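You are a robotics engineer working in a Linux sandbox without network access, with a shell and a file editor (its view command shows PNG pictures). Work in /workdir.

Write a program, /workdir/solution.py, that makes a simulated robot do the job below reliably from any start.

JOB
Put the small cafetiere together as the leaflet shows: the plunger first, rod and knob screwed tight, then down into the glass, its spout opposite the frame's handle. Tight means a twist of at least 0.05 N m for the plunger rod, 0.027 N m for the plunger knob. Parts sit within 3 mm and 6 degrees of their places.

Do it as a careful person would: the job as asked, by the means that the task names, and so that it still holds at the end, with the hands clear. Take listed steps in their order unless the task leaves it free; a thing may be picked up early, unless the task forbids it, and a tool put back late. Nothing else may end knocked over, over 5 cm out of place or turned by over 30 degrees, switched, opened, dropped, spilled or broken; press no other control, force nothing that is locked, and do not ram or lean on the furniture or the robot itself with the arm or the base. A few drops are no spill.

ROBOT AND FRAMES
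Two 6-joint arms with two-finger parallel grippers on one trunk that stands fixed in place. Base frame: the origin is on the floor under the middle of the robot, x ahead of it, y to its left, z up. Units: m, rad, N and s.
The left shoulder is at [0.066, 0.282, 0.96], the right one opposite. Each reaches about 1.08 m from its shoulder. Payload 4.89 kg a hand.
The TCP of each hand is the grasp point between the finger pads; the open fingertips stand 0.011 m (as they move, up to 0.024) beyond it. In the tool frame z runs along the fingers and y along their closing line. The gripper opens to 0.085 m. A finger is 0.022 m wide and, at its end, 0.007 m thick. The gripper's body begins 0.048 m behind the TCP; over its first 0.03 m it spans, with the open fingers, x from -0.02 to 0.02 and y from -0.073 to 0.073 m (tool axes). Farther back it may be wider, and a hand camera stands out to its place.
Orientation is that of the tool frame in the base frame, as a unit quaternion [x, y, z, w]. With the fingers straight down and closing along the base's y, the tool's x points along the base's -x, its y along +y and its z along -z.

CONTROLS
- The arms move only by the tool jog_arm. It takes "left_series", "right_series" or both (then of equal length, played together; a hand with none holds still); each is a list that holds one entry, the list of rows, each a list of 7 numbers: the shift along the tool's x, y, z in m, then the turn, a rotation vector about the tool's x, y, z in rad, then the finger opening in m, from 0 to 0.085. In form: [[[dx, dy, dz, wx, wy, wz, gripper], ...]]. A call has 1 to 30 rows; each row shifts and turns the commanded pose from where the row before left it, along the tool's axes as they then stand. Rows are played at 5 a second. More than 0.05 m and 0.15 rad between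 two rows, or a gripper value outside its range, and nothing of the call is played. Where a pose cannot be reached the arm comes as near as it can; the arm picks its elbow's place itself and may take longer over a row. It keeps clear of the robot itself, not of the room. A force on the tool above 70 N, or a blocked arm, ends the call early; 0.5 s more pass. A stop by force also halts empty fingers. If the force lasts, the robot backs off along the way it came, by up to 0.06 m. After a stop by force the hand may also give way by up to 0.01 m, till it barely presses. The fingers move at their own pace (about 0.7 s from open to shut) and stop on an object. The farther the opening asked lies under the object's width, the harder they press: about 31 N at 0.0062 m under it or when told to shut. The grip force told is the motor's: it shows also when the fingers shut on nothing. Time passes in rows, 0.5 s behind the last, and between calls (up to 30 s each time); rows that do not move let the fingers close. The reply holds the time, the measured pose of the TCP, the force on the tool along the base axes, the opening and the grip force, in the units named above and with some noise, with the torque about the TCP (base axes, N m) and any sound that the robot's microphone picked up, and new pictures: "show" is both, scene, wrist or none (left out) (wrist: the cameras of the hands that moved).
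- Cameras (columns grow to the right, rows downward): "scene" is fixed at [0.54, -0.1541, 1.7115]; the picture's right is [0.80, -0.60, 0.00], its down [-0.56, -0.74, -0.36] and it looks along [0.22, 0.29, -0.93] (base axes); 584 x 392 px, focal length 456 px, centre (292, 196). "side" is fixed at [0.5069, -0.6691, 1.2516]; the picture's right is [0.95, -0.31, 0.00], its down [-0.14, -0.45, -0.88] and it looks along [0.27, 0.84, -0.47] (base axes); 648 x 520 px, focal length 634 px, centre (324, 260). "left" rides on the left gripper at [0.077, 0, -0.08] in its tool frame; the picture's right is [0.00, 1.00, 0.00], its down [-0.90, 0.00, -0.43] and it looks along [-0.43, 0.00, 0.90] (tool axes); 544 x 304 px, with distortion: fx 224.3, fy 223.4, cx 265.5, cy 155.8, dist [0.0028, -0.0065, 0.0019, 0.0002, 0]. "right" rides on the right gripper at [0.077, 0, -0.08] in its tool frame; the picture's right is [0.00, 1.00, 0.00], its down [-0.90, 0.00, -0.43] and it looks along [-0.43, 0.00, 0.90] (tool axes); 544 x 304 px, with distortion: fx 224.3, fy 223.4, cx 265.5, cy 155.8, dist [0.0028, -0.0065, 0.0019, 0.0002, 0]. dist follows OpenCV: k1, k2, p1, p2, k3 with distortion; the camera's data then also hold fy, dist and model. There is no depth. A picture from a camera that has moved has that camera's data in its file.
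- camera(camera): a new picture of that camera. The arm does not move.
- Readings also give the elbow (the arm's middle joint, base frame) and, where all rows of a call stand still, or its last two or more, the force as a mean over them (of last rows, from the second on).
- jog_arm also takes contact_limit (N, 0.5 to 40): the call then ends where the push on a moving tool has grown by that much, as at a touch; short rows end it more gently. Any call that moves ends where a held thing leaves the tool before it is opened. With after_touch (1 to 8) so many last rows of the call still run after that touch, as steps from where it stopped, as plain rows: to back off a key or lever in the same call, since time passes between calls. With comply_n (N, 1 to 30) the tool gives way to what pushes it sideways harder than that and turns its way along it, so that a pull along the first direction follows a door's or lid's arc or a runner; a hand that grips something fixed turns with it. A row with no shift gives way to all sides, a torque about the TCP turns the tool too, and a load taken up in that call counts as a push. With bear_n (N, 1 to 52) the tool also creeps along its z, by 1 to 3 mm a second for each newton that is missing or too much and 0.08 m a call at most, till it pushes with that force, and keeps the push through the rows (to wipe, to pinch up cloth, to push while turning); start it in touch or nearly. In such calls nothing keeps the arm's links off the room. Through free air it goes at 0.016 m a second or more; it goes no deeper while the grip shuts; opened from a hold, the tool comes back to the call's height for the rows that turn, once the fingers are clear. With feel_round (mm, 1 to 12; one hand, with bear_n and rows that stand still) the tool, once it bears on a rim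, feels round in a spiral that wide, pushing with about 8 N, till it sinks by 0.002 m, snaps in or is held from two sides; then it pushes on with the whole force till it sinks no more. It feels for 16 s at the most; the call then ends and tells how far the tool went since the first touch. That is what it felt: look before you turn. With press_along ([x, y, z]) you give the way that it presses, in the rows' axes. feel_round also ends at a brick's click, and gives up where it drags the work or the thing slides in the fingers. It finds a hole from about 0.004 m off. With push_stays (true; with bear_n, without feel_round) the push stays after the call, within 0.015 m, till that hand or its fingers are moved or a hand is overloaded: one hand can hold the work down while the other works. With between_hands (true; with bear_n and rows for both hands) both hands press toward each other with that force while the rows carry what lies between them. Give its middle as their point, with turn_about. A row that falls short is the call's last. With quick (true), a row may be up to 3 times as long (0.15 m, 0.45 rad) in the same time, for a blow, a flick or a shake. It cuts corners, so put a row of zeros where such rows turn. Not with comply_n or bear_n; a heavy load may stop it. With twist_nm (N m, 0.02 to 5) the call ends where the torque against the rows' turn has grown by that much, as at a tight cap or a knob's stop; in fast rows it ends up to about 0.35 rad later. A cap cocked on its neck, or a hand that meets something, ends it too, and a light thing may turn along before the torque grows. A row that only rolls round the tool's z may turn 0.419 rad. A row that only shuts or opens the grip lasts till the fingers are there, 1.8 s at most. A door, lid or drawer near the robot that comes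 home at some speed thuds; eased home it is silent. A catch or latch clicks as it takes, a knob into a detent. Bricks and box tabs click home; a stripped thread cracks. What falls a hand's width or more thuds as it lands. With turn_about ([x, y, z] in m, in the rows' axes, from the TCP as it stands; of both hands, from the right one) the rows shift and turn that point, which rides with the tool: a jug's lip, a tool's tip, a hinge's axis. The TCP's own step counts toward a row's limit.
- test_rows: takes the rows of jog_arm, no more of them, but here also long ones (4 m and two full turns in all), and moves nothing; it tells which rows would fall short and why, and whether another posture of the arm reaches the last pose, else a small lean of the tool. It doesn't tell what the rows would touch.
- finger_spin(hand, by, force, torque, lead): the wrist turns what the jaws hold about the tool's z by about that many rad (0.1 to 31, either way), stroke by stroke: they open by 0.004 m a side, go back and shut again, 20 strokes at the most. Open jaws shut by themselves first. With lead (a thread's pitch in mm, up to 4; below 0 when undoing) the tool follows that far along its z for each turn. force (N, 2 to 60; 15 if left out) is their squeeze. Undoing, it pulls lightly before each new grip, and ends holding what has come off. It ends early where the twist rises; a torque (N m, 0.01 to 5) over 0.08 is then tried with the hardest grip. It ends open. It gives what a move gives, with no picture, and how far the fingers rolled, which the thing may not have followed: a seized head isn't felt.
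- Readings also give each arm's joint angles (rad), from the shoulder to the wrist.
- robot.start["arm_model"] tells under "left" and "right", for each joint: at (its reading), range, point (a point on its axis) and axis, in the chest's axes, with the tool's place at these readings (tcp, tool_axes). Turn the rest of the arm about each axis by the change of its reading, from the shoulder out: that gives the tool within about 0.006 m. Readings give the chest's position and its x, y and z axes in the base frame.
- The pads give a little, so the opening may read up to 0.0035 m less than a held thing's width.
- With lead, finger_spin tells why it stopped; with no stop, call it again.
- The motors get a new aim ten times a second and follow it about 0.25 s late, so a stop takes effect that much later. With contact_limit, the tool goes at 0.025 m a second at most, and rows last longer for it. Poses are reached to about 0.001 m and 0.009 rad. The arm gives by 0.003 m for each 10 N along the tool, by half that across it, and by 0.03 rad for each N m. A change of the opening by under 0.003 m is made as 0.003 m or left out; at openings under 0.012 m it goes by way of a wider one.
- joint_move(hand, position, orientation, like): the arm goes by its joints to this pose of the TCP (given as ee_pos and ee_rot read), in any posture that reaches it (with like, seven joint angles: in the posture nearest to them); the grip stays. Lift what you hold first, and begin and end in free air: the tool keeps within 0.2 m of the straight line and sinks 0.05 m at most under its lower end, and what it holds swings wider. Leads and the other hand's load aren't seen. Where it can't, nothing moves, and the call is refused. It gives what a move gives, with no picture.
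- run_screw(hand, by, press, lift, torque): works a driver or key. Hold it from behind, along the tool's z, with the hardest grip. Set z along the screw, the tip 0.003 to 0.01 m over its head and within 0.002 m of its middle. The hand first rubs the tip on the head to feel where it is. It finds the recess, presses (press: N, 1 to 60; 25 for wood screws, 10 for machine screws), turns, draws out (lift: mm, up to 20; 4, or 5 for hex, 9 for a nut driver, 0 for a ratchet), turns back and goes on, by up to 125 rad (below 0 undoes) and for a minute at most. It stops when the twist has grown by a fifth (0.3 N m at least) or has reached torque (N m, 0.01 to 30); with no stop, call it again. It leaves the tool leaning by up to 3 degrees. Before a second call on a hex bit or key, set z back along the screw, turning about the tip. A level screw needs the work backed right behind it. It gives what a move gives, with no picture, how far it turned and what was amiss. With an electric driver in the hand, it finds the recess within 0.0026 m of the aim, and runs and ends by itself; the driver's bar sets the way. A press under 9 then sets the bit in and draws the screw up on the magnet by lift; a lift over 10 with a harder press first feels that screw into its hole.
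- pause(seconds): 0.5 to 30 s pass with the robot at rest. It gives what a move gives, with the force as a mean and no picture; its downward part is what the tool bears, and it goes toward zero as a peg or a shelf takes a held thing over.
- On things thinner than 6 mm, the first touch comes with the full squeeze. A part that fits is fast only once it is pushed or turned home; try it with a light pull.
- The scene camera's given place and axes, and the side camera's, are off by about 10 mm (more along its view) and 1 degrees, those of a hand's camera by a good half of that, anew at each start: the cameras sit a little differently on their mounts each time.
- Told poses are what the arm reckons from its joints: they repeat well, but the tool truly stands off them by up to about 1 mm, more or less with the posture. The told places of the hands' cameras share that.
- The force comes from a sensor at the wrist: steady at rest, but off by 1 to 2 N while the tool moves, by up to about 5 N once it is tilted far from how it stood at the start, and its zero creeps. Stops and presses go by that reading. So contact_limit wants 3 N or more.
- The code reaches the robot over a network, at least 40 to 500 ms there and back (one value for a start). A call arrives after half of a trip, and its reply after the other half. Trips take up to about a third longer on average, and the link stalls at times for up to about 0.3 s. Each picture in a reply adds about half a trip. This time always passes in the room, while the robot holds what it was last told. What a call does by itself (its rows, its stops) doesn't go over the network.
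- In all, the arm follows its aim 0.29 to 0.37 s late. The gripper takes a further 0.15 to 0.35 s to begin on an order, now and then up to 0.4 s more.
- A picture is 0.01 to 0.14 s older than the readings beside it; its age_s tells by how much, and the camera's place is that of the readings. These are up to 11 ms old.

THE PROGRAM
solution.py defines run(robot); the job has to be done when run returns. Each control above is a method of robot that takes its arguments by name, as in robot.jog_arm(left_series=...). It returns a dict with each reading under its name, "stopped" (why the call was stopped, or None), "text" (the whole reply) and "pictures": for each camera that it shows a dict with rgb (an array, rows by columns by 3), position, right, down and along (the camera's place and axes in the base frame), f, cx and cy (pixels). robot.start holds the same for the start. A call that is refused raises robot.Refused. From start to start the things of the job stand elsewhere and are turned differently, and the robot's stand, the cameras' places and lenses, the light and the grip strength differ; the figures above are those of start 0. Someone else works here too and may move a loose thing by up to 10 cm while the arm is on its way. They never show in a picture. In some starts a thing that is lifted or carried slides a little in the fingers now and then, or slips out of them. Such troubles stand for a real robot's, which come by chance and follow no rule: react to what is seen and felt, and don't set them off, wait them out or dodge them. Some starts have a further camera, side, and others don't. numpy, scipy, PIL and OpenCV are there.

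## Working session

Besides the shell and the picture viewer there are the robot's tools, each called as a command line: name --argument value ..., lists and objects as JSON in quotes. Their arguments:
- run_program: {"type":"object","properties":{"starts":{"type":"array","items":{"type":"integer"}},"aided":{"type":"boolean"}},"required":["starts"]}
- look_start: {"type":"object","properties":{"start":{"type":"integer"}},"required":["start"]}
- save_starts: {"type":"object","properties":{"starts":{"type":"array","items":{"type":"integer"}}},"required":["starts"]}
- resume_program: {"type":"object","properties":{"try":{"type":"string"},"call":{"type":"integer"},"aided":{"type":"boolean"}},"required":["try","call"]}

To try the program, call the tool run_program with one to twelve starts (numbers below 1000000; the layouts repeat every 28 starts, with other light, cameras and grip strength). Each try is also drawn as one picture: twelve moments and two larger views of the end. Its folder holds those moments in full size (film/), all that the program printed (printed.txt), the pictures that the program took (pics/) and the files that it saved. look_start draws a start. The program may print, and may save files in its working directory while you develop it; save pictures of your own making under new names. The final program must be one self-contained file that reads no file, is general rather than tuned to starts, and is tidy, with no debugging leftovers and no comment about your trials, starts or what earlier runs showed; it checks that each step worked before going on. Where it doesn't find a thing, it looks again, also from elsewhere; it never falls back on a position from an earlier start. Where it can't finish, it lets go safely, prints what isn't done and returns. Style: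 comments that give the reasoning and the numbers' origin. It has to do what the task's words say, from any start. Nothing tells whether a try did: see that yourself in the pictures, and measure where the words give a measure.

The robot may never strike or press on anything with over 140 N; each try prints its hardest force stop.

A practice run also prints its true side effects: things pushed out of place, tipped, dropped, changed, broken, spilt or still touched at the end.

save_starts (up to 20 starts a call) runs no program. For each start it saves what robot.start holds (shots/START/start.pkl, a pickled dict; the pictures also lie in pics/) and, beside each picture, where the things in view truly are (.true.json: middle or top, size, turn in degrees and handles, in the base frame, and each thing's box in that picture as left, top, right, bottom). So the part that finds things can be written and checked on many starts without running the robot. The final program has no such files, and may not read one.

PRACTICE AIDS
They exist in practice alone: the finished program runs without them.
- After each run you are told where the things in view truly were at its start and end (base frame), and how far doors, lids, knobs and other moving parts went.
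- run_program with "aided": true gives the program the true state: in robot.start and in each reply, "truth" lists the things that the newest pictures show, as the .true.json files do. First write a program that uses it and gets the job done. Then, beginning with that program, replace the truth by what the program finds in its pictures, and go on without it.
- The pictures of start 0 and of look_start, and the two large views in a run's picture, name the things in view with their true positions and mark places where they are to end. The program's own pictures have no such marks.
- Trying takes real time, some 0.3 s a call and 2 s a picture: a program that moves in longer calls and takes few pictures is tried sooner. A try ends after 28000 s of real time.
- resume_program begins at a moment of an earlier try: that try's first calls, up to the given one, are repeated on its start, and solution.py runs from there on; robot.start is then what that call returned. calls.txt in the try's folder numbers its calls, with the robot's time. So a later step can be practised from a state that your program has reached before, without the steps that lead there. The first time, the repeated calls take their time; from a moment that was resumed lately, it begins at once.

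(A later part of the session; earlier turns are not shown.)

```bash
cd /workdir && cat src/a_geometry.py src/b_vision.py
```

```text
"""Put the small cafetiere together as its leaflet shows.

The leaflet's order: cross plate, fine filter, coarse filter, spiral plate, rod
(screwed tight), lid strainer, domed lid, knob (screwed tight); the plunger down
into the glass; the glass into the frame, its spout opposite the handle.

Only the two hand cameras are used. Every part is a solid of revolution, so one
routine finds them all: it draws the part's outline into the pictures and slides
it onto the edges there. Lengths are in m, angles in rad, forces in N.
"""
import functools
import itertools

import cv2
import numpy as np
from scipy import ndimage
from scipy.spatial.transform import Rotation

UP = np.array([0.0, 0.0, 1.0])
TABLE = 0.740                  # height of the bench top
BOARD = TABLE + 0.018          # the drying rack's board
PEGS = TABLE + 0.028           # underside of a disc on one of the rack's pegs


class Trouble(Exception):
    """A step did not work; the text says what was seen or felt."""


def turn(vector):
    return Rotation.from_rotvec(vector).as_matrix()


def rotvec(matrix):
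    return Rotation.from_matrix(matrix).as_rotvec()


def wrap(angle):
    return (angle + np.pi) % (2 * np.pi) - np.pi


def unit(vector):
    return vector / np.linalg.norm(vector, axis=-1, keepdims=True)


def tipped(axis):
    """The shortest rotation that takes the vertical to this axis."""
    side = np.cross(UP, axis)
    return turn(side / max(np.linalg.norm(side), 1e-9) * np.arccos(np.clip(axis[2], -1, 1)))


def level(point, z):
    return np.array([point[0], point[1], z])


def apart(a, b):
    """Distance between two points as seen from above."""
    return float(np.hypot(a[0] - b[0], a[1] - b[1]))


# ---------------------------------------------------------------- the parts

class Shape:
    """A solid of revolution, given in mm as measured in close-up pictures.

    profile: (radius, height) from the foot to the top. rings: further circles
    that show from above. hollow: one sees through it, so nothing is hidden.
    """

    def __init__(self, profile, rings=(), hollow=False):
        self.profile = np.array([(0, profile[0][1]), *profile, (0, profile[-1][1])]) / 1000
        self.rings = np.array(rings).reshape(-1, 2) / 1000
        self.hollow = hollow
        self.radius, self.height = self.profile.max(axis=0)

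    def outline(self, eye, step):
        """Points and tangents of the edges that show from eye (all in the part's frame)."""
        far, bearing = np.hypot(eye[0], eye[1]), np.arctan2(eye[1], eye[0])
        points, tangents = [], []

        def circle(r, z):
            a = np.linspace(0, 2 * np.pi, max(12, int(2 * np.pi * r / step)), endpoint=False)
            c, s = np.cos(a + bearing), np.sin(a + bearing)
            return np.cos(a), np.c_[r * c, r * s, z + 0 * a], np.c_[-s, c, 0 * a]

        for before, (r, z), after in zip(self.profile, self.profile[1:], self.profile[2:]):
            low, high = unit((r, z) - before), unit(after - (r, z))
            if low[0] * high[1] - low[1] * high[0] < 0:
                continue                                  # a hollow corner shows no clear edge
            cos, p, t = circle(r, z)
            faces = [d[1] * (far * cos - r) - d[0] * (eye[2] - z) > 0 for d in (low, high)]
            sharp = low @ high < 0.6
            keep = (faces[0] ^ faces[1]) | (sharp & (faces[0] | self.hollow))
            points.append(p[keep]), tangents.append(t[keep])
        for r, z in self.rings:
            _, p, t = circle(r, z)
            points.append(p), tangents.append(t)
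        # Where the line of sight grazes a cylinder or cone, its side shows as a straight edge.
        for (r0, z0), (r1, z1) in zip(self.profile, self.profile[1:]):
            count = int(np.hypot(r1 - r0, z1 - z0) / step)
            cos = (r0 + (r1 - r0) * (eye[2] - z0) / (z1 - z0)) / max(far, 1e-6) if z1 > z0 else 2
            if count and abs(cos) < 1:
                for a in bearing + np.arccos(cos) * np.array([1, -1]):
                    ends = np.array([[r * np.cos(a), r * np.sin(a), z] for r, z in ((r0, z0), (r1, z1))])
                    along = ends[1] - ends[0]
                    points.append(ends[0] + (np.arange(count)[:, None] + 0.5) / count * along)
                    tangents.append(np.tile(unit(along), (count, 1)))
        points, tangents = np.vstack(points), np.vstack(tangents)
        if self.hollow:
            return points, tangents
        rays = points[:, None] + unit(eye - points)[:, None] * np.geomspace(0.001, 0.06, 14)[:, None]
        wall = np.interp(rays[..., 2], self.profile[:, 1], self.profile[:, 0], left=0, right=0)
        seen = (np.hypot(rays[..., 0], rays[..., 1]) > wall - 0.0004).all(axis=1)
        return points[seen], tangents[seen]

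    def carrying(self, part, z):
        """The shape of this one with a part slid onto it, the part's foot at height z."""
        own = self.profile[1:-1]
        cuts = [(np.interp(h, own[:, 1], own[:, 0]), h) for h in (z - 1e-5, z + part.height + 1e-5)]
        above = [cuts[1], *own[own[:, 1] > cuts[1][1]]] if cuts[1][1] < self.height else []
        profile = [*own[own[:, 1] < cuts[0][1]], cuts[0], *(part.profile[1:-1] + (0, z)), *above]
        return Shape(np.array(profile) * 1000, (part.rings + (0, z)) * 1000)

    def skin(self):
        """Points on the surface, for clearance checks and for masking it in a picture."""
        length = np.r_[0, np.cumsum(np.linalg.norm(np.diff(self.profile, axis=0), axis=1))]
        at = np.union1d(length, np.arange(0, length[-1], 0.01))
        r, z = (np.interp(at, length, column)[:, None] for column in self.profile.T)
        a = np.linspace(0, 2 * np.pi, 20, endpoint=False)
        return np.stack([r * np.cos(a), r * np.sin(a), z + 0 * a], -1).reshape(-1, 3)


CROSS, FINE, COARSE, SPIRAL = "cross plate", "fine filter", "coarse filter", "spiral plate"
ROD, STRAINER, DOME, KNOB = "plunger rod", "lid strainer", "domed lid", "plunger knob"
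GLASS, FRAME = "cafetiere glass", "cafetiere frame"
SHAPES = {
    CROSS: Shape([(29.5, 0), (29.5, 6), (2.5, 6), (2.5, 27)], rings=[(26, 6)]),
    FINE: Shape([(29.5, 0), (29.5, 3)]),
    COARSE: Shape([(29.5, 0), (29.5, 3)]),
    SPIRAL: Shape([(29.5, 0), (29.5, 6)], rings=[(26, 6)]),
    ROD: Shape([(6.5, 0), (6.5, 17), (3, 17), (3, 137), (2.2, 137), (2.2, 149)]),
    STRAINER: Shape([(29.3, 0), (29.3, 14), (34.5, 14), (34.5, 16.5), (9.7, 16.5), (9.7, 25)], rings=[(3.5, 25)]),
    DOME: Shape([(35.5, 0), (35.5, 1.5), (12, 14), (12, 23)], rings=[(3.5, 23)]),
    KNOB: Shape([(8, 0), (12.5, 6), (12.5, 15), (9, 21), (4, 23)]),
    GLASS: Shape([(32.5, 0), (32.5, 130)], hollow=True),
    FRAME: Shape([(38, 78), (38, 90)], rings=[(35, 90)], hollow=True),
}


# Height of each part's foot in the finished plunger, which stands on its cross plate.
SEATS = {FINE: 0.006, COARSE: 0.009, SPIRAL: 0.012, ROD: 0.018, STRAINER: 0.0335, DOME: 0.0485, KNOB: 0.1575}
# The glass with the plunger in it: the lid lies on its rim, the knob stands just over the lid.
FILLED = SHAPES[GLASS].carrying(SHAPES[DOME], 0.1325).carrying(SHAPES[KNOB], 0.1625)
FRAME_FLOOR = 0.010            # what the glass stands on in the frame


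class Thing:
    """A part and where it is: the middle of its underside, its axis, and for
    the glass and the frame the bearing of spout or handle."""

    def __init__(self, name, foot, axis=UP, bearing=None, shape=None):
        self.name, self.shape = name, shape or SHAPES[name]
        self.foot, self.axis, self.bearing = np.array(foot, float), np.array(axis, float), bearing
        self.support = 0.0     # share of its outline that was found in the pictures

    def moved(self, foot, axis=None):
        return Thing(self.name, foot, self.axis if axis is None else axis, self.bearing, self.shape)

    @property
    def top(self):
        return self.foot[2] + self.shape.height

    def columns(self):
        """Upright cylinders (x, y, radius, top) that enclose it."""
        profile = self.shape.profile
        steps = [(r, z) for r, z in profile[1:-1] if not ((profile[:, 0] >= r) & (profile[:, 1] > z)).any()]
        lean = np.hypot(*self.axis[:2])
        columns = [(*(self.foot + z * self.axis)[:2], r, self.foot[2] + z + r * lean) for r, z in steps]
        if self.name == FRAME:         # its feet reach out 0.048, its handle 0.084
            way = np.array([np.cos(self.bearing), np.sin(self.bearing)])
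            columns += [(*self.foot[:2], 0.048, TABLE + 0.015)]
            columns += [(*(self.foot[:2] + r * way), 0.010, self.top) for r in (0.046, 0.06, 0.075)]
        return columns

    def world(self, points):
        return self.foot + np.asarray(points) @ tipped(self.axis).T


# ---------------------------------------------------------------- the gripper

def fingertip(opening):
    """How far the fingertips stand beyond the TCP: 0.011 when open, up to 0.024 as the
    fingers swing shut on their links, which are 0.0575 long."""
    return float(np.sqrt(0.0575 ** 2 - (opening / 2 - 0.00565) ** 2) - 0.0331)


def pad_edges(opening):
    """Points and tangents (tool frame) of the edges of both finger pads that the hand's camera sees."""
    near, far, thick, long, over = PAD
    y0, y1, z1 = opening / 2, opening / 2 + thick, fingertip(opening) + over
    z0 = z1 - long
    lines = [((near, y0, z1), (near, y1, z1), 5), ((near, y0, z1), (far, y0, z1), 8), ((far, y0, z1), (far, y0, z0), 14),
             ((near, y1, z1), (near, y1, z0), 8), ((near, y0 + 0.002, z0), (near, y1, z0), 4)]
    points = np.vstack([np.linspace(a, b, n + 4)[2:-2] for a, b, n in lines])
    tangents = np.vstack([np.tile(unit(np.subtract(b, a)), (n, 1)) for a, b, n in lines])
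    return tuple(np.vstack([a, a * (1, -1, 1)]) for a in (points, tangents))
PAD = np.array([0.0097, -0.0097, 0.0083, 0.0353, 0.0003])


def gripper_blocks(opening):
    """The hand as tapering blocks, each by its 8 corners in the tool frame; the fingers come first.
    The sizes are the robot's data, completed from pictures of the hand."""
    gap, tip = opening / 2, fingertip(opening)
    knuckle = np.interp(opening, [0, 0.06, 0.085], [0.063, 0.072, 0.078])

    def block(*ends):
        return np.array([[[(x, y, z) for y in ys] for x in xs] for z, xs, ys in ends])

    pad, wide = (-0.011, 0.011), (-0.02, 0.02)
    finger = [block((tip, pad, (gap, gap + 0.007)), (tip - 0.006, pad, (gap, gap + 0.007))),
              block((tip - 0.006, pad, (gap, gap + 0.014)), (tip - 0.038, pad, (gap, gap + 0.015))),
              block((tip - 0.038, (-0.018, 0.018), (gap, gap + 0.026)), (-0.055, wide, (0.012, knuckle)))]
    boxes = [(-0.048, -0.055, wide, (-0.04, 0.04)), (-0.055, -0.095, wide, (-knuckle, knuckle)),
             (-0.095, -0.19, (-0.038, 0.038), (-0.038, 0.038)),
             (-0.085, -0.125, (0.04, 0.10), (-0.015, 0.015)),           # camera and its bracket
             (-0.085, -0.125, (-0.058, -0.032), (-0.018, 0.018))]       # box on the other side
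    return (finger + [b * (1, -1, 1) for b in finger]
            + [block((z0, xs, ys), (z1, xs, ys)) for z0, z1, xs, ys in boxes])


# ---------------------------------------------------------------- pictures

class View:
    """One picture of a hand camera. mount is that camera's error (shift and turn along
    its own axes); all its views share the array, so a calibration corrects them all."""

    def __init__(self, picture, mount, tcp, tool, opening):
        self.told_eye = np.array(picture["position"])
        self.told_axes = np.array([picture[k] for k in ("right", "down", "along")]).T
        self.mount, self.tcp, self.tool, self.opening = mount, tcp, tool, opening
        self.focal = np.array([picture["f"], picture["fy"]])
        self.centre = np.array([picture["cx"], picture["cy"]])
        self.dist = picture["dist"]
        self.rgb = cv2.GaussianBlur(picture["rgb"].astype(np.float32), (0, 0), 0.6)
        self.gx, self.gy = (cv2.Scharr(self.rgb, cv2.CV_32F, *d, scale=1 / 32) for d in ((1, 0), (0, 1)))
        self.slope = np.sqrt((self.gx ** 2 + self.gy ** 2).mean(axis=2))
        self.noise = max(float(np.median(self.slope)), 0.4)   # most of a picture is plain bench
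        self.aim()

    def aim(self):
        """Place the camera by the present calibration and mask the fingers."""
        self.eye = self.told_eye + self.told_axes @ self.mount[:3]
        self.axes = self.told_axes @ turn(self.mount[3:])
        self.free = np.zeros(self.slope.shape, np.float32)
        self.free[3:-3, 3:-3] = 1
        for block in gripper_blocks(self.opening)[:6]:
            self.hide(self.tcp + block.reshape(-1, 3) @ self.tool.T)

    def hide(self, points):
        hull = cv2.convexHull(np.round(self.project(points)).clip(-4000, 4000).astype(np.int32))
        cv2.fillConvexPoly(self.free, hull, 0)
        cv2.polylines(self.free, [hull], True, 0, 6)

    def project(self, points):
        p = (points - self.eye) @ self.axes
        depth = np.maximum(p[..., 2], 1e-3)
        x, y = (p[..., 0] / depth).clip(-3, 3), (p[..., 1] / depth).clip(-3, 3)
        k1, k2, p1, p2, k3 = self.dist
        r2 = np.minimum(x * x + y * y, 2.5)              # the lens model holds only within the picture
        radial = 1 + r2 * (k1 + r2 * (k2 + r2 * k3))
        bent = np.stack([x * radial + 2 * p1 * x * y + p2 * (r2 + 2 * x * x),
                         y * radial + 2 * p2 * x * y + p1 * (r2 + 2 * y * y)], -1)
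        return bent * self.focal + self.centre

    @staticmethod
    def sample(image, pixels):
        """Values of an image at pixels (any array of them), zero outside."""
        grid = (pixels[None] if pixels.ndim == 2 else pixels).astype(np.float32)
        values = cv2.remap(image, grid[..., 0], grid[..., 1], cv2.INTER_LINEAR)
        return values[0] if pixels.ndim == 2 else values

    def colours(self, points):
        """Colours at points in the room, NaN where the picture does not show them."""
        pixels = self.project(points)
        return np.where(self.sample(self.free, pixels)[..., None] > 0.99, self.sample(self.rgb, pixels), np.nan)

    def outline(self, thing):
        """The thing's edge points that this picture shows: room points, pixels and
        edge normals, and the share of the whole outline that they make up."""
        axes = tipped(thing.axis)
        eye = (self.eye - thing.foot) @ axes
        pixel = np.linalg.norm(eye - UP * thing.shape.height / 2) / self.focal[0]
        points, tangents = thing.shape.outline(eye, max(2.5 * pixel, 0.002))
        points, pixels, normals = self.trace(thing.foot + points @ axes.T, tangents @ axes.T)
        shown = self.sample(self.free, pixels) > 0.99
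        return points[shown], pixels[shown], normals[shown], shown.mean()

    def trace(self, points, tangents):
        pixels = self.project(points)
        return points, pixels, unit(self.project(points + 2e-4 * tangents) - pixels + 1e-9)[:, ::-1] * (1, -1)

    def pads(self):
        points, tangents = pad_edges(self.opening)
        return self.trace(self.tcp + points @ self.tool.T, tangents @ self.tool.T)

    def edge_strength(self, pixels, normals):
        """0 to 1: is there an edge with this normal? A faint edge counts like a bright
        one, or the glass and the grey metal would lose against every highlight."""
        gx, gy = self.sample(self.gx, pixels), self.sample(self.gy, pixels)
        nx, ny = normals[..., :1], normals[..., 1:]
        across = np.sqrt(((gx * nx + gy * ny) ** 2).mean(axis=-1))
        along = np.sqrt(((gy * nx - gx * ny) ** 2).mean(axis=-1))
        clear = np.maximum(across - 1.5 * along - self.noise, 0)
        return clear / (clear + 1.5 * self.noise), across

    def edges(self, outline, reach):
        """Match an outline to the edges within reach (pixels). Gives the room points, how their
        pixels move across the edge as they move, the distances to the edges and their weights."""
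        points, pixels, normals = outline[:3]
        if len(points) < 8:
            return np.zeros((0, 3)), np.zeros((0, 3)), np.zeros(0), np.zeros(0)
        steps = np.arange(-reach - 1, reach + 1.1, 0.5)
        strength, slope = self.edge_strength(pixels[:, None] + steps[:, None] * normals[:, None], normals[:, None])
        left, middle, right = slope[:, :-2], slope[:, 1:-1], slope[:, 2:]
        merit = ((middle > left) & (middle >= right)) * strength[:, 1:-1]
        best = np.arange(len(points)), (merit * np.exp(-(steps[1:-1] / reach) ** 2)).argmax(axis=1)
        bend = np.minimum(left[best] - 2 * middle[best] + right[best], -1e-6)
        offsets = steps[1:-1][best[1]] + (0.25 * (left[best] - right[best]) / bend).clip(-0.5, 0.5)
        rates = np.stack([((self.project(points + d) - pixels) * normals).sum(axis=1) / 1e-4
                          for d in 1e-4 * np.eye(3)], axis=1)
        return points, rates, offsets, merit[best]


def twist_rates(points, rates, pivot):
    """How edge pixels move with a shift and with a turn about the pivot."""
    return np.hstack([rates, np.cross(points - pivot, rates)])


def trust(offsets, weights, reach):
    """Least-squares weights that let stray edges fade out; a good edge lies within about 0.4 pixel."""
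    return weights / (1 + (offsets / (0.2 * reach + 0.1)) ** 2) ** 2 / 0.4 ** 2


def fit(thing, views, rise=0.0, lean=0.0, reaches=(4, 3, 2, 1.5, 1.5)):
    """Slide a thing's outline onto the edges of the views. rise and lean are how far its
    height and its axis may be off the given ones (0: they are known)."""
    thing, off = thing.moved(thing.foot), np.zeros(5)
    prior = np.diag(1 / np.array([0.01, 0.01, max(rise, 1e-6), max(lean, 1e-6), max(lean, 1e-6)]) ** 2)
    for reach in reaches:
        points, rates, offsets, weights = map(np.concatenate, zip(*(v.edges(v.outline(thing), reach) for v in views)))
        if len(points) < 8:
            return thing
        rates = twist_rates(points, rates, thing.foot)[:, :5]
        weighted = rates.T * trust(offsets, weights, reach)
        step = np.linalg.solve(weighted @ rates + prior, weighted @ offsets - prior @ off)
        off += step
        thing.foot, thing.axis = thing.foot + step[:3], turn([*step[3:], 0]) @ thing.axis
    thing.support = float(np.mean(weights * np.exp(-((offsets - rates @ step) / 0.9) ** 2)))
    return thing


def search(thing, views, spread):
    """The place within spread of the thing, at its height, where most of its outline lies on edges."""
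    pixel = min(np.linalg.norm(v.eye - thing.foot) / v.focal[0] for v in views)
    line = np.arange(-spread, spread + 1e-6, max(1.3 * pixel, spread / 25))
    shifts = np.array([(x, y, 0) for x in line for y in line if np.hypot(x, y) <= spread] or [(0, 0, 0)])
    score, count = np.zeros(len(shifts)), 1
    for view in views:
        points, _, normals, _ = view.outline(thing)
        if len(points):
            points, normals = (a[::1 + len(points) // 120] for a in (points, normals))
            score += view.edge_strength(view.project(points + shifts[:, None]), normals[None])[0].sum(axis=1)
            count += len(points)
    return thing.moved(thing.foot + shifts[np.argmax(score / count)])


def mount_rates(view, points, rates):
    """How edge pixels move with the camera's mount."""
    twist = twist_rates(points, rates, view.eye)
    return -np.hstack([twist[:, :3] @ view.told_axes, twist[:, 3:] @ view.told_axes])


def pad_equations(views, reach):
    """Normal equations for the step of the mount that puts the pads' edges where the views show them."""
    normal, pull = np.zeros((6, 6)), np.zeros(6)
    for view in views:
        points, rates, offsets, weights = view.edges(view.pads(), reach)
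        rates = mount_rates(view, points, rates)
        weighted = rates.T * trust(offsets, weights, reach) / len(views)    # the same edges in every view
        normal, pull = normal + weighted @ rates, pull + weighted @ offsets
    return normal, pull


MOUNT_PRIOR = np.diag(1 / np.r_[[0.005] * 3, [0.008] * 3] ** 2)     # the robot's data: about 6 mm, 0.6 degrees


def calibrate_on_pads(views):
    """Correct one camera's mount by the finger pads, whose place in the hand is known."""
    mount, line = views[0].mount, np.arange(-0.015, 0.0151, 0.0008)
    shifts = np.array(list(itertools.product(line, line, line[::3])))
    score = 0
    for view in views[:3]:
        points, _, normals = (a[::2] for a in view.pads())
        pixels = view.project(points - (shifts @ view.told_axes.T)[:, None])
        score = score + view.edge_strength(pixels, normals[None])[0].mean(axis=1)
    mount[:3] += shifts[np.argmax(score)]
    for reach in (4, 3, 3, 2, 2, 1.5, 1.5):
        for view in views:
            view.aim()
        normal, pull = pad_equations(views, reach)
        mount += np.linalg.solve(normal + MOUNT_PRIOR, pull - MOUNT_PRIOR @ mount)
    for view in views:
        view.aim()


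def calibrate(views, things):
    """Find the error of one camera's mount from things that stand at known heights: only the
    true mount makes views from different places and headings agree on where they are.
    Returns how far the views still disagree."""
    mount, things = views[0].mount, [t.moved(t.foot) for t in things]
    size = 6 + 2 * len(things)
    # The robot's data put a hand camera about 6 mm and 0.6 degrees off.
    prior = np.diag(1 / np.r_[[0.005] * 3, [0.01] * 3, [0.1] * (size - 6)] ** 2)
    for spread in (0.014, 0.005, 0.002):
        rows, misses, errors = [], [], []
        for (i, thing), view in itertools.product(enumerate(things), views):
            if view.outline(thing)[3] < 0.8:
                continue
            seen = fit(search(thing, [view], spread), [view], reaches=(2, 1.5, 1.5))
            if seen.support < 0.3:
                continue
            # How this sighting would move with the mount, and with the thing's own place.
            points, rates, _, weights = view.edges(view.outline(seen), 1.5)
            twist = np.linalg.lstsq(rates[:, :2] * weights[:, None],
                                    twist_rates(points, rates, view.eye) * weights[:, None], rcond=None)[0]
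            row = np.zeros((2, size))
            row[:, :6] = -np.hstack([twist[:, :3] @ view.told_axes, twist[:, 3:] @ view.told_axes])
            row[:, 6 + 2 * i:8 + 2 * i] = np.eye(2)
            rows.append(row), misses.append((seen.foot - thing.foot)[:2])
            errors.append(0.2 * np.linalg.norm(view.eye - thing.foot) ** 2 / (view.eye[2] - TABLE) / view.focal[0])
        if len(rows) < 8:
            return np.inf
        rows, misses, errors = map(np.array, (rows, misses, errors))
        rest = np.zeros(len(rows))
        for slack in (1, 10, 5, 3, 2, 2, 2):
            weights = 1 / (errors ** 2 + (rest / slack) ** 2)
            step = np.linalg.solve(np.einsum("nij,n,nik->jk", rows, weights, rows) + prior,
                                   np.einsum("nij,n,ni->j", rows, weights, misses)
                                   - prior @ np.r_[mount, np.zeros(size - 6)])
            rest = np.linalg.norm(rows @ step - misses, axis=1)
        mount += step[:6]
        for thing, shift in zip(things, step[6:].reshape(-1, 2)):
            thing.foot[:2] += shift
        for view in views:
            view.aim()
    return float(np.median(rest))
```

```bash
cd /workdir && cat src/c_scene.py src/d_arm.py tools/off.py
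```

```text
# ---------------------------------------------------------------- the bench

CELL = 0.0025
GRID = np.stack(np.meshgrid(np.arange(0.45, 1.2, CELL), np.arange(-0.6, 0.85, CELL), [0.0], indexing="ij"), -1)[:, :, 0]
AHEAD = (GRID[..., 0] > 0.62) & (GRID[..., 0] < 1.0) & (np.abs(GRID[..., 1] - 0.1) < 0.45)   # surely bench


def on_grid(image, points):
    """Values of a map of the bench under points in the room."""
    cells = np.round((points[..., :2] - GRID[0, 0, :2]) / CELL).astype(int).clip(0, np.array(image.shape) - 1)
    return image[cells[..., 0], cells[..., 1]]


def distance_to(mask):
    """For each cell the distance to the mask; inside it the depth, as a negative number."""
    return CELL * (ndimage.distance_transform_edt(~mask) - ndimage.distance_transform_edt(mask))


def largest(mask):
    labels, count = ndimage.label(mask)
    return labels == 1 + np.argmax(np.bincount(labels.ravel(), minlength=count + 2)[1:])


def tint(view, points):
    """Brightness, warmth (red over blue) and green at these points, as logarithms relative to the
    bench in the same picture: that takes out each camera's exposure and colour cast."""
    basis = np.array([[1 / 3, 1, -0.5], [1 / 3, 0, 1], [1 / 3, -1, -0.5]])
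    if not hasattr(view, "bench"):
        view.bench = np.nanmedian(np.log(view.colours((GRID + UP * TABLE)[AHEAD][::23]) + 8) @ basis, axis=0)
    return np.log(view.colours(points) + 8) @ basis - view.bench


class Bench:
    """What stands where: the job's parts, the rack, the side wall, and whatever else is not bare bench."""

    def __init__(self, views):
        plain, wood, seen = (np.zeros(GRID.shape[:2]) for _ in range(3))
        for view in views:
            bright, warm, green = np.moveaxis(tint(view, GRID + UP * TABLE), -1, 0)
            slope = view.sample(cv2.blur(view.slope, (3, 3)), view.project(GRID + UP * TABLE))
            plain += (np.abs(warm) < 0.14) & (bright > -0.6) & (bright < 0.4) & (slope < 3 * view.noise + 1)
            bright, warm, green = np.moveaxis(tint(view, GRID + UP * BOARD), -1, 0)
            wood += (warm > 0.42) & (bright > -0.2)
            seen += np.isfinite(warm)
        # A shadow or a tall thing covers a spot in some views only, so two plain sightings prove it bare.
        self.bare = largest(ndimage.binary_opening(plain >= np.clip(seen / 2, 1, 2), iterations=2))
        self.front = GRID[int(np.median(self.bare.argmax(axis=0)[self.bare.any(axis=0)])), 0, 0]
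        self.wall = np.percentile([GRID[0, row.nonzero()[0][-1], 1] for row in self.bare if row.any()], 75)
        board = largest(ndimage.binary_closing((wood > 0.5 * seen) & (GRID[..., 0] > self.front), iterations=2)
                        & ndimage.binary_dilation(AHEAD, iterations=30))
        self.rack = np.zeros(board.shape, np.uint8)
        cv2.fillConvexPoly(self.rack, cv2.boxPoints(cv2.minAreaRect(cv2.findNonZero(board.astype(np.uint8)))).astype(np.int32), 1)
        self.rack = distance_to(self.rack > 0)
        self.things = {}

    def settle(self, things):
        """Take the job's parts in; all else that covers the bench is strange and is kept clear of."""
        self.things = things
        known = self.rack < 0.02
        for x, y, radius, _ in itertools.chain(*(t.columns() for t in things.values())):
            known |= np.hypot(GRID[..., 0] - x, GRID[..., 1] - y) < radius + 0.03
        strange = ~self.bare & ~known & (GRID[..., 0] > self.front + 0.02)
        self.strange = distance_to(ndimage.binary_opening(strange, iterations=2))

    def clearance(self, points, ignore=(), ground=True):
        """How far the nearest obstacle is from each point. Heights are known better
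        than places, so the room above a thing counts double, that above the bench fourfold."""
        z = points[:, 2]
        strange = on_grid(self.strange, points)
        # A strange thing is taken to be 0.05 high at its edge and to rise twice as fast as it
        # widens, up to 0.28: that covers the mill's parts and the leaning leaflets.
        room = np.maximum(strange, (z - TABLE - np.minimum(0.05 - 2 * np.minimum(strange, 0), 0.28)) / 2)
        room = np.minimum(room, self.wall - points[:, 1])
        if ground:
            room = np.minimum(room, np.maximum(on_grid(self.rack, points), 3 * (z - BOARD)))
            room = np.minimum(room, np.where(z < TABLE + 0.001, 4 * (z - TABLE), np.inf))
        columns = np.array([c for name, t in self.things.items() if name not in ignore for c in t.columns()])
        for x, y, radius, top in columns:
            room = np.minimum(room, np.maximum(np.hypot(points[:, 0] - x, points[:, 1] - y) - radius, 2 * (z - top)))
        return room


# ---------------------------------------------------------------- the arms

DOWN = np.diag([-1.0, 1.0, -1.0])      # fingers straight down, the camera on the robot's side
ROLL = 2.9                             # the wrist rolls 3.05 either way; this much is used
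STRETCH = 0.803                        # upper arm and forearm span 0.817; this keeps the elbow bent


class Pose:
    """Where a hand's TCP is and how its tool axes lie."""

    def __init__(self, tcp, tool):
        self.tcp, self.tool = np.array(tcp, float), tool

    def shifted(self, shift):
        return Pose(self.tcp + shift, self.tool)

    def swung(self, pivot, angle):
        """Turned about the vertical through the pivot; clockwise from above is negative."""
        swing = turn(UP * angle)
        return Pose(pivot + swing @ (self.tcp - pivot), swing @ self.tool)

    def world(self, points):
        return self.tcp + points @ self.tool.T


def tool_axes(heading, pitch=0.0, bank=0.0):
    """Fingers down, then pitched forward, away from the camera's side, then turned to the heading."""
    return turn(UP * heading) @ turn([bank, -pitch, 0]) @ DOWN


@functools.lru_cache(maxsize=None)
def gripper_points(opening):
    """Points on the hand's surface, close enough together that the rod cannot slip between them."""
    points = []
    for block in gripper_blocks(opening):
        for axis in range(3):
            spacing = 0.008 if block[..., 2].min() > -0.02 else 0.013
            count = 2 + int(np.linalg.norm(np.diff(block[tuple(slice(None, None, n - 1) for n in block.shape[:3])],
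                                                   axis=axis), axis=-1).max() / spacing)
            block = np.linspace(*np.moveaxis(block, axis, 0), count, axis=axis)
        outer = np.ones(block.shape[:3], bool)
        outer[1:-1, 1:-1, 1:-1] = False
        points.append(block[outer])
    return np.vstack(points)


class Hold:
    """How a part sits in a hand: its foot and its axis in the tool frame."""

    def __init__(self, thing, foot, axis):
        self.thing, self.foot, self.axis = thing, foot, unit(axis)

    def pose(self, foot, heading, axis=UP):
        """The hand's pose that has the part at this place."""
        tool = tipped(axis) @ turn(UP * heading) @ tipped(DOWN @ self.axis).T @ DOWN
        return Pose(foot - tool @ self.foot, tool)

    def part(self, pose):
        return self.thing.moved(pose.world(self.foot), pose.tool @ self.axis)

    def skin(self):
        return Thing(self.thing.name, self.foot, DOWN @ self.axis, shape=self.thing.shape).world(
            self.thing.shape.skin()) @ DOWN + self.foot - self.foot @ DOWN


class Arm:
    """One arm: its reach, the pose it was last told, and its readings."""

    def __init__(self, robot, name):
        self.robot, self.name, self.side = robot, name, 1 if name == "left" else -1
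        self.base = np.add(robot.start["chest position"], robot.start["arm_model"][name]["point"][0])
        self.mount = np.zeros(6)
        self.hold = None
        self.read(robot.start)
        self.told, self.gap = self.pose, min(self.opening, 0.085)

    def read(self, reply):
        key = self.name + "_"
        self.pose = Pose(reply[key + "ee_pos"], Rotation.from_quat(reply[key + "ee_rot"]).as_matrix())
        self.force, self.opening = np.array(reply[key + "contact_force"]), reply[key + "opening"]

    def view(self, reply=None):
        """A picture of this hand's camera, with what the hand holds masked out."""
        reply = reply or self.robot.camera(camera=self.name)
        self.read(reply)
        return View(reply["pictures"][self.name], self.mount, self.pose.tcp, self.pose.tool, self.opening)

    def posture(self, pose):
        """Inverse kinematics with the link lengths of arm_model. Gives whether the pose is within
        reach, the arm's bearing, the wrist's roll and the middles of wrist and forearm."""
        wrist = pose.tcp - 0.242 * pose.tool[:, 2]
        span = max(apart(wrist, self.base), 0.2)
        bearing = np.arctan2(*(wrist - self.base)[1::-1]) + self.side * np.arcsin(0.1333 / span)
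        across = np.array([-np.sin(bearing), np.cos(bearing), 0])
        hinge = np.cross(pose.tool[:, 2], across)
        bend, hinge = np.linalg.norm(hinge), unit(hinge)      # bend 0: the wrist is singular
        roll = np.arctan2(np.cross(-hinge, pose.tool[:, 0]) @ pose.tool[:, 2], -hinge @ pose.tool[:, 0])
        inner = wrist - 0.1 * hinge
        end = inner + self.side * 0.1333 * across
        reached = 0.3 < np.linalg.norm(end - self.base) < STRETCH and abs(roll) < ROLL + 0.03 and bend > 0.55
        links = [wrist + 0.08 * pose.tool[:, 2], wrist, inner, (inner + end) / 2, end, end + 0.1 * unit(self.base - end)]
        return reached, bearing, roll, np.array(links)

    def reaches(self, *poses):
        return all(self.posture(pose)[0] for pose in poses)

    def upright(self, tcp, roll):
        """The pose with the fingers straight down and the wrist at this roll."""
        return Pose(tcp, tool_axes(self.posture(Pose(tcp, DOWN))[1] - roll))

    def line(self, start, end, speed=0.045):
        """The poses of the rows from start to end. Heading and lean change evenly, so a held part
        stays upright, and the heading goes the way round that the wrist's roll allows."""
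        ends = []
        for pose in (start, end):
            lean = tipped(-pose.tool[:, 2])
            heading = rotvec(lean.T @ pose.tool @ DOWN)[2]
            bank, pitch, _ = turn(-UP * heading) @ rotvec(lean) * (1, -1, 1)
            _, bearing, roll, _ = self.posture(pose)
            ends.append(np.array([*pose.tcp, bearing - roll + wrap(heading - bearing + roll), pitch, bank]))
        change = ends[1] - ends[0]
        angle = np.hypot(change[3] * (1 + 0.1 * np.abs(ends[0][4:]).sum()), np.abs(change[4:]).sum())
        count = 1 + int(max(np.linalg.norm(change[:3]) / speed, angle / 0.135))   # rows end at 0.05 m, 0.15 rad
        return [Pose(p[:3], tool_axes(*p[3:])) for p in np.linspace(*ends, count + 1)[1:]]

    def rows(self, steps):
        """Rows for a list of poses and finger openings. Each row starts where the rounded
        rows before it really lead, so the rounding never adds up."""
        rows = []
        for step in steps:
            shift = spin = np.zeros(3)
            if isinstance(step, Pose):
                shift = np.round((step.tcp - self.told.tcp) @ self.told.tool, 4)
                spin = np.round(rotvec(self.told.tool.T @ step.tool), 3)
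                if abs(spin[2]) > 0.15:                    # a long row may only roll
                    shift, spin = np.zeros(3), spin * UP
                self.told = Pose(self.told.world(shift), self.told.tool @ turn(spin))
            else:
                self.gap = step
            rows.append([float(v) for v in (*shift, *spin, self.gap)])
        return rows

    def play(self, steps, **options):
        """Go through the steps. Returns why the robot stopped early, or None."""
        for first in range(0, len(steps), 30):
            reply = self.robot.jog_arm(**{self.name + "_series": [self.rows(steps[first:first + 30])]}, **options)
            self.read(reply)
            if reply["stopped"]:
                self.told = self.pose          # after a stop the robot holds the pose it got to
                return reply["stopped"]
        return None

    def go(self, *goals, speed=0.045):
        """Move through free air and come to rest; a goal is a pose or a finger opening."""
        steps, last = [], self.told
        for goal in goals:
            steps += self.line(last, goal, speed) if isinstance(goal, Pose) else [goal]
            last = goal if isinstance(goal, Pose) else last
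        stopped = self.play(steps + [last])
        if stopped or np.linalg.norm(self.pose.tcp - last.tcp) > 0.012:
            self.told = self.pose
            raise Trouble(f"the {self.name} hand did not get where it was sent ({stopped})")

    def feel(self, goal, speed, limit=4):
        """Move until something is touched; tells whether. The stop takes 0.3 s, and the arm gives
        1 mm for about 2 N, so each mm of a row adds about 3 N to the limit."""
        return self.play(self.line(self.told, goal, speed), contact_limit=limit) is not None
"""offline helpers: load the sources and saved replies"""
import glob,pickle,sys,time
import numpy as np
from PIL import Image
for f in sorted(glob.glob('/workdir/src/[a-y]_*.py')): exec(compile(open(f).read(),f,'exec'))
np.set_printoptions(precision=2,suppress=True,linewidth=200)
def mkview(d,h,mount):
    return View(d['pictures'][h],mount,np.array(d[h+'_ee_pos']),Rotation.from_quat(d[h+'_ee_rot']).as_matrix(),d[h+'_opening'])
def truth_thing(t):
    c=np.array(t['centre'],float)
    if t['name']==FRAME: c[:2]-=0.023*np.array([np.cos(np.radians(t['yaw'])),np.sin(np.radians(t['yaw']))])*FRAMEOFF
    return Thing(t['name'],[c[0],c[1],t['foot_top_z'][0]])
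FRAMEOFF=1
def crop(v,t,half=0.05,size=260,draw=True):
    c=v.project(t.world([0,0,t.shape.profile[:,1].mean()])); d=(t.foot-v.eye)@v.axes[:,2]; r=max(half,t.shape.height*.5)/d*224*1.15
    s=size/(2*r); M=np.array([[s,0,size/2-s*c[0]],[0,s,size/2-s*c[1]]])
    g=(255*(v.rgb/255)**.75)*(0.6+0.4*v.free[...,None])
    im=cv2.warpAffine(g,M,(size,size),flags=cv2.INTER_CUBIC).clip(0,255).astype(np.uint8)
    if draw:
        for p in v.outline(t)[1]:
            q=(M[:,:2]@p+M[:,2]); cv2.circle(im,(int(q[0]*8),int(q[1]*8)),6,(255,0,255),-1,cv2.LINE_AA,3)
    return im
def sheet(ims,cols,out='/workdir/view/a.png'):
    ims=list(ims); ims+= [ims[0]*0]*(-len(ims)%cols)
    Image.fromarray(np.vstack([np.hstack(ims[i:i+cols]) for i in range(0,len(ims),cols)])).save(out)
```

```bash
cd /workdir && ls runs runs/009_start5 runs/008* runs/006_start7 | head -120; cat dev/base1.py dev/e5.py dev/t2.py dev/t3.py dev/t1.py
```

```text
runs:
003_start20
004_start0
005_start0
006_start7
007_start7
008_start7
009_start13
009_start20
009_start24
009_start5
010_start7
011_start7
012_start7
013_start7

runs/006_start7:
calls.txt
film
film.png
pics
printed.txt
solution.py

runs/008_start7:
calls.txt
film
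film.png
pics
printed.txt
solution.py

runs/009_start5:
calls.txt
film
film.png
pics
printed.txt
solution.py
v0021.pkl
v0050.pkl
v0074.pkl
v0104.pkl
v0139.pkl
v0192.pkl
import numpy as np, cv2, time
from scipy.spatial.transform import Rotation as Rot
def Rz(a): return Rot.from_rotvec([0,0,a]).as_matrix()
def Ry(a): return Rot.from_rotvec([0,a,0]).as_matrix()
DOWN=np.diag([-1.,1.,-1.])
def tool(yaw=0.,pitch=0.): return Rz(yaw)@Ry(-pitch)@DOWN
def tip(op): return float(np.interp(op,[0,.02,.04,.06,.07,.085],[.0239,.0242,.0226,.0188,.016,.0109]))
class Bot:
    def __init__(s,robot):
        s.r=robot; s.st=dict(robot.start); s.op={h:min(0.085,robot.start[h+'_opening']) for h in('left','right')}
        s.cmd={h:s.pose(h) for h in s.op}; s.T0=time.time(); s.last=robot.start
    def upd(s,r): s.st.update(r); s.last=r; return r
    def pose(s,h): return np.array(s.st[h+'_ee_pos']),Rot.from_quat(s.st[h+'_ee_rot']).as_matrix()
    def path(s,h,*wps,**k):
        rows=[]; p0,R0=s.cmd[h]
        for w in wps:
            if not isinstance(w,(tuple,list)):
                if w!='still': s.op[h]=w
                rows.append([0]*6+[s.op[h]]); continue
            p=np.array(w[0],float); R=w[1] if len(w)>1 and w[1] is not None else R0; v=w[2] if len(w)>2 else 0.048
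            rv=Rot.from_matrix(R0.T@R).as_rotvec()
            n=int(max(1,np.ceil(np.linalg.norm(p-p0)/v),np.ceil(np.linalg.norm(rv)/0.145))); Rc=R0
            for i in range(n):
                rows.append([*(Rc.T@(p-p0)/n),*(rv/n),s.op[h]]); Rc=Rc@Rot.from_rotvec(rv/n).as_matrix()
            p0,R0=p,R
        return s.play(h,rows,**k)
    def play(s,h,rows,**k):
        for i in range(0,len(rows),30):
            part=[[float(x) for x in r] for r in rows[i:i+30]]
            r=s.upd(s.r.jog_arm(**{h+'_series':[part]},**k)); p,R=s.cmd[h]; Rb=R
            for w in part: p=p+R@w[:3]; R=R@Rot.from_rotvec(w[3:6]).as_matrix()
            s.cmd[h]=(p,R); s.op[h]=part[-1][6]
            if r['stopped']:
                m=s.pose(h); s.cmd[h]=(np.array([p[0],p[1],m[0][2]]) if np.linalg.norm(p[:2]-m[0][:2])<0.002 else m[0],R if np.allclose(R,Rb) else m[1]); break
        return r
    def pic(s,c): return s.upd(s.r.camera(camera=c))['pictures'][c]
    def T(s,n): return [t for t in s.st['truth'] if t['name']==n][0]
    def rep(s,h,tag,*names):
        p,R=s.pose(h); pc,Rc=s.cmd[h]
        print(tag,'t',s.st['time'],'z',p[2],'dp',np.round((p-pc)*1e3,1).tolist(),'dr',np.round(Rot.from_matrix(R@Rc.T).as_rotvec()*1e3).tolist(),'q7',s.st[h+'_joint angles'][6],'F',s.st[h+'_contact_force'],'Tz',s.st[h+'_wrist_torque'][2],'op',s.st[h+'_opening'],(s.last['stopped'] or '')[:60],{k:v for k,v in s.last.items() if 'sound' in k or 'hear' in k} or '')
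        if names: print('    ',' '.join(f"{t['name'][-5:]} {t['centre']} {t['yaw']:.0f}/{t['tilt']}" for t in s.st['truth'] if any(n in t['name'] for n in names)),'w',round(time.time()-s.T0))
def run(robot):
    b=Bot(robot); h='right'; b.op[h]=0.0
    def stroke(h,push,lim,names,wide):
        q=b.st[h+'_joint angles'][6]*(1 if h=='right' else -1); a=2.9-q; n=int(np.ceil(a/0.41)); lead=0.0008/6.283
        r=b.play(h,[[0,0,push,0,0,0,0]]+[[0,0,lead*a/n,0,0,a/n,0]]*n,twist_nm=lim); b.rep(h,'fwd',*names)
        return r['stopped']
    def back(h,push,wide):
        q=b.st[h+'_joint angles'][6]*(1 if h=='right' else -1); a=2.9+q; n=int(np.ceil(a/0.41))
        d=b.cmd[h][0][2]-b.pose(h)[0][2]
        b.play(h,[[0,0,d,0,0,0,0],[0,0,0,0,0,0,wide]]+[[0,0,0,0,0,-a/n,wide]]*n+[[0,0,0,0,0,0,0]]); b.rep(h,'back')
    def screw(h,names,wide,lim,push):
        for k in range(9):
            if stroke(h,push,lim,names,wide): break
            back(h,push,wide)
    screw(h,('rod','cross'),0.013,0.07,0.003)
    back(h,0,0.013)
    b.play(h,[[0,0,0.005,0,0,0,0]]); b.rep(h,'push')
    for k in range(5):
        b.play(h,[[0,0,0,0,0,0.1,0]]); b.rep(h,'tight','rod','cross')
    d=b.cmd[h][0][2]-b.pose(h)[0][2]
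    b.play(h,[[0,0,d,0,0,0,0],[0,0,0,0,0,0,0.03]]); b.rep(h,'open','rod','cross')
    c=b.cmd[h][0][:2].copy()
    q=b.st[h+'_joint angles'][6]; b.play(h,[[0,0,-0.045,0,0,0,0.03]]+[[0,0,0,0,0,(1.0-q)/10,0.03]]*10); b.pic(h)
    def peck(h,xy,ztop,zend,off):
        for o in((0,0),(0.001,0),(-0.001,0),(0,0.001),(0,-0.001)):
            t=np.array(xy)+o
            b.path(h,([t[0]+off[0],t[1]+off[1],ztop+0.002+off[2]],None,0.02))
            b.path(h,([t[0]+off[0],t[1]+off[1],zend+off[2]],None,0.004),contact_limit=3); b.rep(h,'peck')
            if b.pose(h)[0][2]-off[2]<ztop-0.003: return t
    for name,pitch,top in(('lid strainer',0.55,0.025),('domed lid',0.0,0.023)):
        R=tool(0.5,pitch); p=np.array(b.T(name)['centre'][:2])
        corner=R@np.array([0.011 if pitch else 0,0,tip(0.022)])
        g=np.array([*p,0.74+top-0.0075])-corner+(Rz(0.5)@[0.004,0,0] if pitch else 0)
        off=g-np.array([*p,0.74])
        b.path(h,([*b.cmd[h][0][:2],0.97],),([*g[:2],0.97],R),0.04,(g+[0,0,0.04],)); b.pic(h)
        b.path(h,(g,None,0.02),0.0); b.rep(h,'grip',name); b.pic(h)
        b.path(h,([*g[:2],0.925+off[2]],),(np.array([*c,0.925])+off,)); b.rep(h,'over',name,'rod'); b.pic(h)
        t=peck(h,c,0.907-0.016,0.87,off); b.rep(h,'on',name,'rod'); b.pic(h)
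        if pitch: b.path(h,(np.array([*t,0.79])+off,None,0.02)); b.path(h,(np.array([*t,0.75])+off,None,0.005),contact_limit=3)
        else: b.path(h,([*b.cmd[h][0][:2],0.907-0.043],None,0.02))
        b.rep(h,'down',name,'rod'); b.pic(h)
        b.path(h,0.04,'still'); b.rep(h,'released',name,'rod'); print(b.last['text'].split('chest axes')[1][50:])
        b.path(h,([*b.cmd[h][0][:2],0.97],)); b.pic(h)
    b.path(h,([0.6,-0.25,1.0],tool()))
    h='left'; R=tool(0); p=np.array(b.T('plunger knob')['centre'][:2]); g=np.array([*p,0.744+tip(0.025)])
    b.path(h,([*p,1.0],R),0.045,(g+[0,0,0.04],)); b.pic(h)
    b.path(h,(g,None,0.02),0.0); b.rep(h,'grip','knob'); b.pic(h); off=g-np.array([*p,0.74])
    c=np.array(b.T('plunger rod')['centre'][:2])
    b.path(h,([*p,0.93+off[2]],),([*c,0.93+off[2]],)); b.pic(h)
    b.path(h,([*c,0.909+off[2]],)); b.rep(h,'over','knob','rod'); b.pic(h)
    b.path(h,([*c,0.89+off[2]],None,0.004),contact_limit=3); b.rep(h,'touch','knob','rod'); b.pic(h)
    screw(h,('knob','rod'),0.032,0.06,0.003)
    back(h,0,0.032)
    b.play(h,[[0,0,0.004,0,0,0,0]]); b.rep(h,'push')
    for k in range(4):
        b.play(h,[[0,0,0,0,0,0.1,0]]); b.rep(h,'tight','knob','rod','cross')
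    d=b.cmd[h][0][2]-b.pose(h)[0][2]
    b.play(h,[[0,0,d,0,0,0,0],[0,0,0,0,0,0,0.035]]); q=-b.st[h+'_joint angles'][6]; b.play(h,[[0,0,0,0,0,-q/7,0.035]]*7+[[0,0,0,0,0,0,0]])
    p=b.cmd[h][0]; c=np.array(b.T('cafetiere glass')['centre'][:2])
    b.path(h,(p+[0,0,0.15],)); b.rep(h,'lift','knob','cross','strainer','domed'); b.pic(h); b.pic('side')
    e=np.array(b.T('cross plate')['centre'][:2])-b.pose(h)[0][:2]
    b.path(h,([*(c-e),p[2]+0.15],),([*(c-e),p[2]+0.135],None,0.01)); b.rep(h,'over glass','knob','cross','glass'); b.pic(h)
    b.path(h,([*(c-e),p[2]-0.005],None,0.005),contact_limit=8); b.rep(h,'in glass','knob','cross','glass','strainer','domed'); b.pic(h); b.pic('side')
exec(open('/workdir/tools/off.py').read())
from scipy.optimize import least_squares
G=np.array([0.0003,0.0072,0.0105,0.036,0.0,0.0105])  # gap, outer, xnear, length, tip, xfar
def pad_edges(opening,G_=None):
    g=G if G_ is None else G_
    y0,y1,z1=opening/2+g[0],opening/2+g[1],fingertip(opening)+g[4]; z0=z1-g[3]; x=g[2]; xf=-g[5]
    lines=[((x,y0,z1),(x,y1,z1),5),((x,y0,z1),(xf,y0,z1),8),((xf,y0,z1),(xf,y0,z0),14),((x,y1,z1),(x,y1,z0),8),((x,y0+.002,z0),(x,y1,z0),4)]
    points=np.vstack([np.linspace(a,b,n+4)[2:-2] for a,b,n in lines]); tangents=np.vstack([np.tile(unit(np.subtract(b,a)),(n,1)) for a,b,n in lines])
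    return tuple(np.vstack([a,a*(1,-1,1)]) for a in(points,tangents))
cams=[]
for s in(5,13,20,24):
    D=[pickle.load(open(f,'rb')) for f in sorted(glob.glob(f'runs/009_start{s}/v*.pkl'))]
    for h in('left','right'):
        m=np.zeros(6); cams.append([mkview(d,h,m) for d in D])
for s in range(28):
    d=pickle.load(open(f'shots/{s}/start.pkl','rb'))
    for h in('left','right'): cams.append([mkview(d,h,np.zeros(6))])
for V in cams: calibrate_on_pads(V)
def meas(v,reach):
    P,px,N=v.pads(); st=np.arange(-reach,reach+.01,.25); _,sl=v.edge_strength(px[:,None]+st[:,None]*N[:,None],N[:,None])
    k=sl[:,1:-1].argmax(1)+1; i=np.arange(len(P)); a,b,c=sl[i,k-1],sl[i,k],sl[i,k+1]; ok=(b>a)&(b>=c)&(b>3*v.noise)
    o=st[k]+.125*(a-c)/np.minimum(a-2*b+c,-1e-6); return P,px,N,np.where(ok,o,0),ok
for it,reach in enumerate((5,5,4,3,3,2.5,2,2,2,2)):
    n=6+6*len(cams); A=np.zeros((n,n)); b=np.zeros(n); R=[]
    for ci,V in enumerate(cams):
        sl=np.r_[0:6,6+6*ci:12+6*ci]
        for v in V:
            P,px,N,o,ok=meas(v,reach); rates=np.stack([((v.project(P+d)-px)*N).sum(1)/1e-4 for d in 1e-4*np.eye(3)],1)
            Jg=np.stack([(((pad_edges(v.opening,G+d)[0]-pad_edges(v.opening)[0])@v.tool.T)*rates).sum(1)/1e-4 for d in 1e-4*np.eye(6)],1)
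            J=np.hstack([Jg,mount_rates(v,P,rates)]); w=ok/(1+(o/(reach*.4 if it<6 else .4))**2)/.3**2
            A[np.ix_(sl,sl)]+=(J.T*w)@J; b[sl]+=(J.T*w)@o; R.append(np.where(ok,o,np.nan))
        s2=sl[6:]; A[np.ix_(s2,s2)]+=MOUNT_PRIOR; b[s2]-=MOUNT_PRIOR@V[0].mount
    x=np.linalg.solve(A+1e-3*np.eye(n),b); G=G+x[:6]
    for ci,V in enumerate(cams):
        V[0].mount+=x[6+6*ci:12+6*ci]
        for v in V: v.aim()
    R=np.array(R); print(G*1e3,np.nanmedian(abs(R)).round(2))
print('res',np.nanmedian(R,0)); print('mad',np.nanmedian(abs(R),0)[:39])
M=np.array([V[0].mount for V in cams])*1e3; print('mean',M.mean(0),'sd',M.std(0)); print(M[:8]); print(M[[8+2*s+k for s in(5,13,20,24) for k in(0,1)]])
exec(open('/workdir/tools/off.py').read())
ims=[]
for s in(5,13,20,24):
    D=[pickle.load(open(f,'rb')) for f in sorted(glob.glob(f'runs/009_start{s}/v*.pkl'))]
    T={}
    for d in D: T.update({t['name']:t for t in d['truth']})
    things={n:truth_thing(T[n]) for n in SHAPES}; things[FRAME].bearing=np.radians(T[FRAME]['yaw'])
    V=[]
    for h in('left','right'):
        m=np.zeros(6); W=[mkview(d,h,m) for d in D]; calibrate(W,[t for t in things.values() if t.name not in(GLASS,ROD)]); V+=W
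    t0=time.time(); B=Bench(V); B.settle(things); print(s,B.front,B.wall,time.time()-t0)
    im=np.nan_to_num(np.nanmedian([v.colours(GRID+UP*TABLE) for v in V],axis=0)).astype(np.uint8)
    ims.append(im[::-1,::-1].copy())
    im=im.copy(); im[B.bare]=im[B.bare]*.5+[0,100,0]; im[B.strange<0]=im[B.strange<0]*.5+[120,0,0]; im[abs(B.rack)<.003]=(0,0,255); ims.append(im[::-1,::-1])
sheet(ims[0:4:2]+ims[1:4:2]+ims[4::2]+ims[5::2],2)
exec(open('/workdir/tools/off.py').read())
ims=[]
for s in(5,13,20,24):
    D=[pickle.load(open(f,'rb')) for f in sorted(glob.glob(f'runs/009_start{s}/v*.pkl'))]
    T={}
    for d in D: T.update({t['name']:t for t in d['truth']})
    things=[truth_thing(T[n]) for n in SHAPES if T[n]['tilt']<2]
    for h in('left','right'):
        m=np.zeros(6); V=[mkview(d,h,m) for d in D]; t0=time.time()
        use=[t for t in things if t.name not in(GLASS,ROD)]
        e=calibrate(V,use); print(s,h,m*1e3,round(e*1e3,2),round(time.time()-t0,1))
        out=[]
        for t in things:
            f=fit(search(t,V,0.012),V); out.append(f'{t.name[-6:]} {np.round((f.foot-t.foot)[:2]*1e3,1)} {f.support:.2f}')
        print('   ','|'.join(out))
        v=V[0]; g=fingertip(.085); P=np.array([[.011,s_*.0425,g] for s_ in(1,-1)]); q=v.project(v.tcp+P@v.tool.T)
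        for p in q:
            M=np.array([[8,0,100-8*p[0]],[0,8,100-8*p[1]]]); im=cv2.warpAffine(255*(v.rgb/255)**.6,M,(200,200),flags=cv2.INTER_CUBIC).clip(0,255).astype(np.uint8); cv2.drawMarker(im,(100,100),(255,0,255),0,200); ims.append(im)
sheet(ims,8)
```

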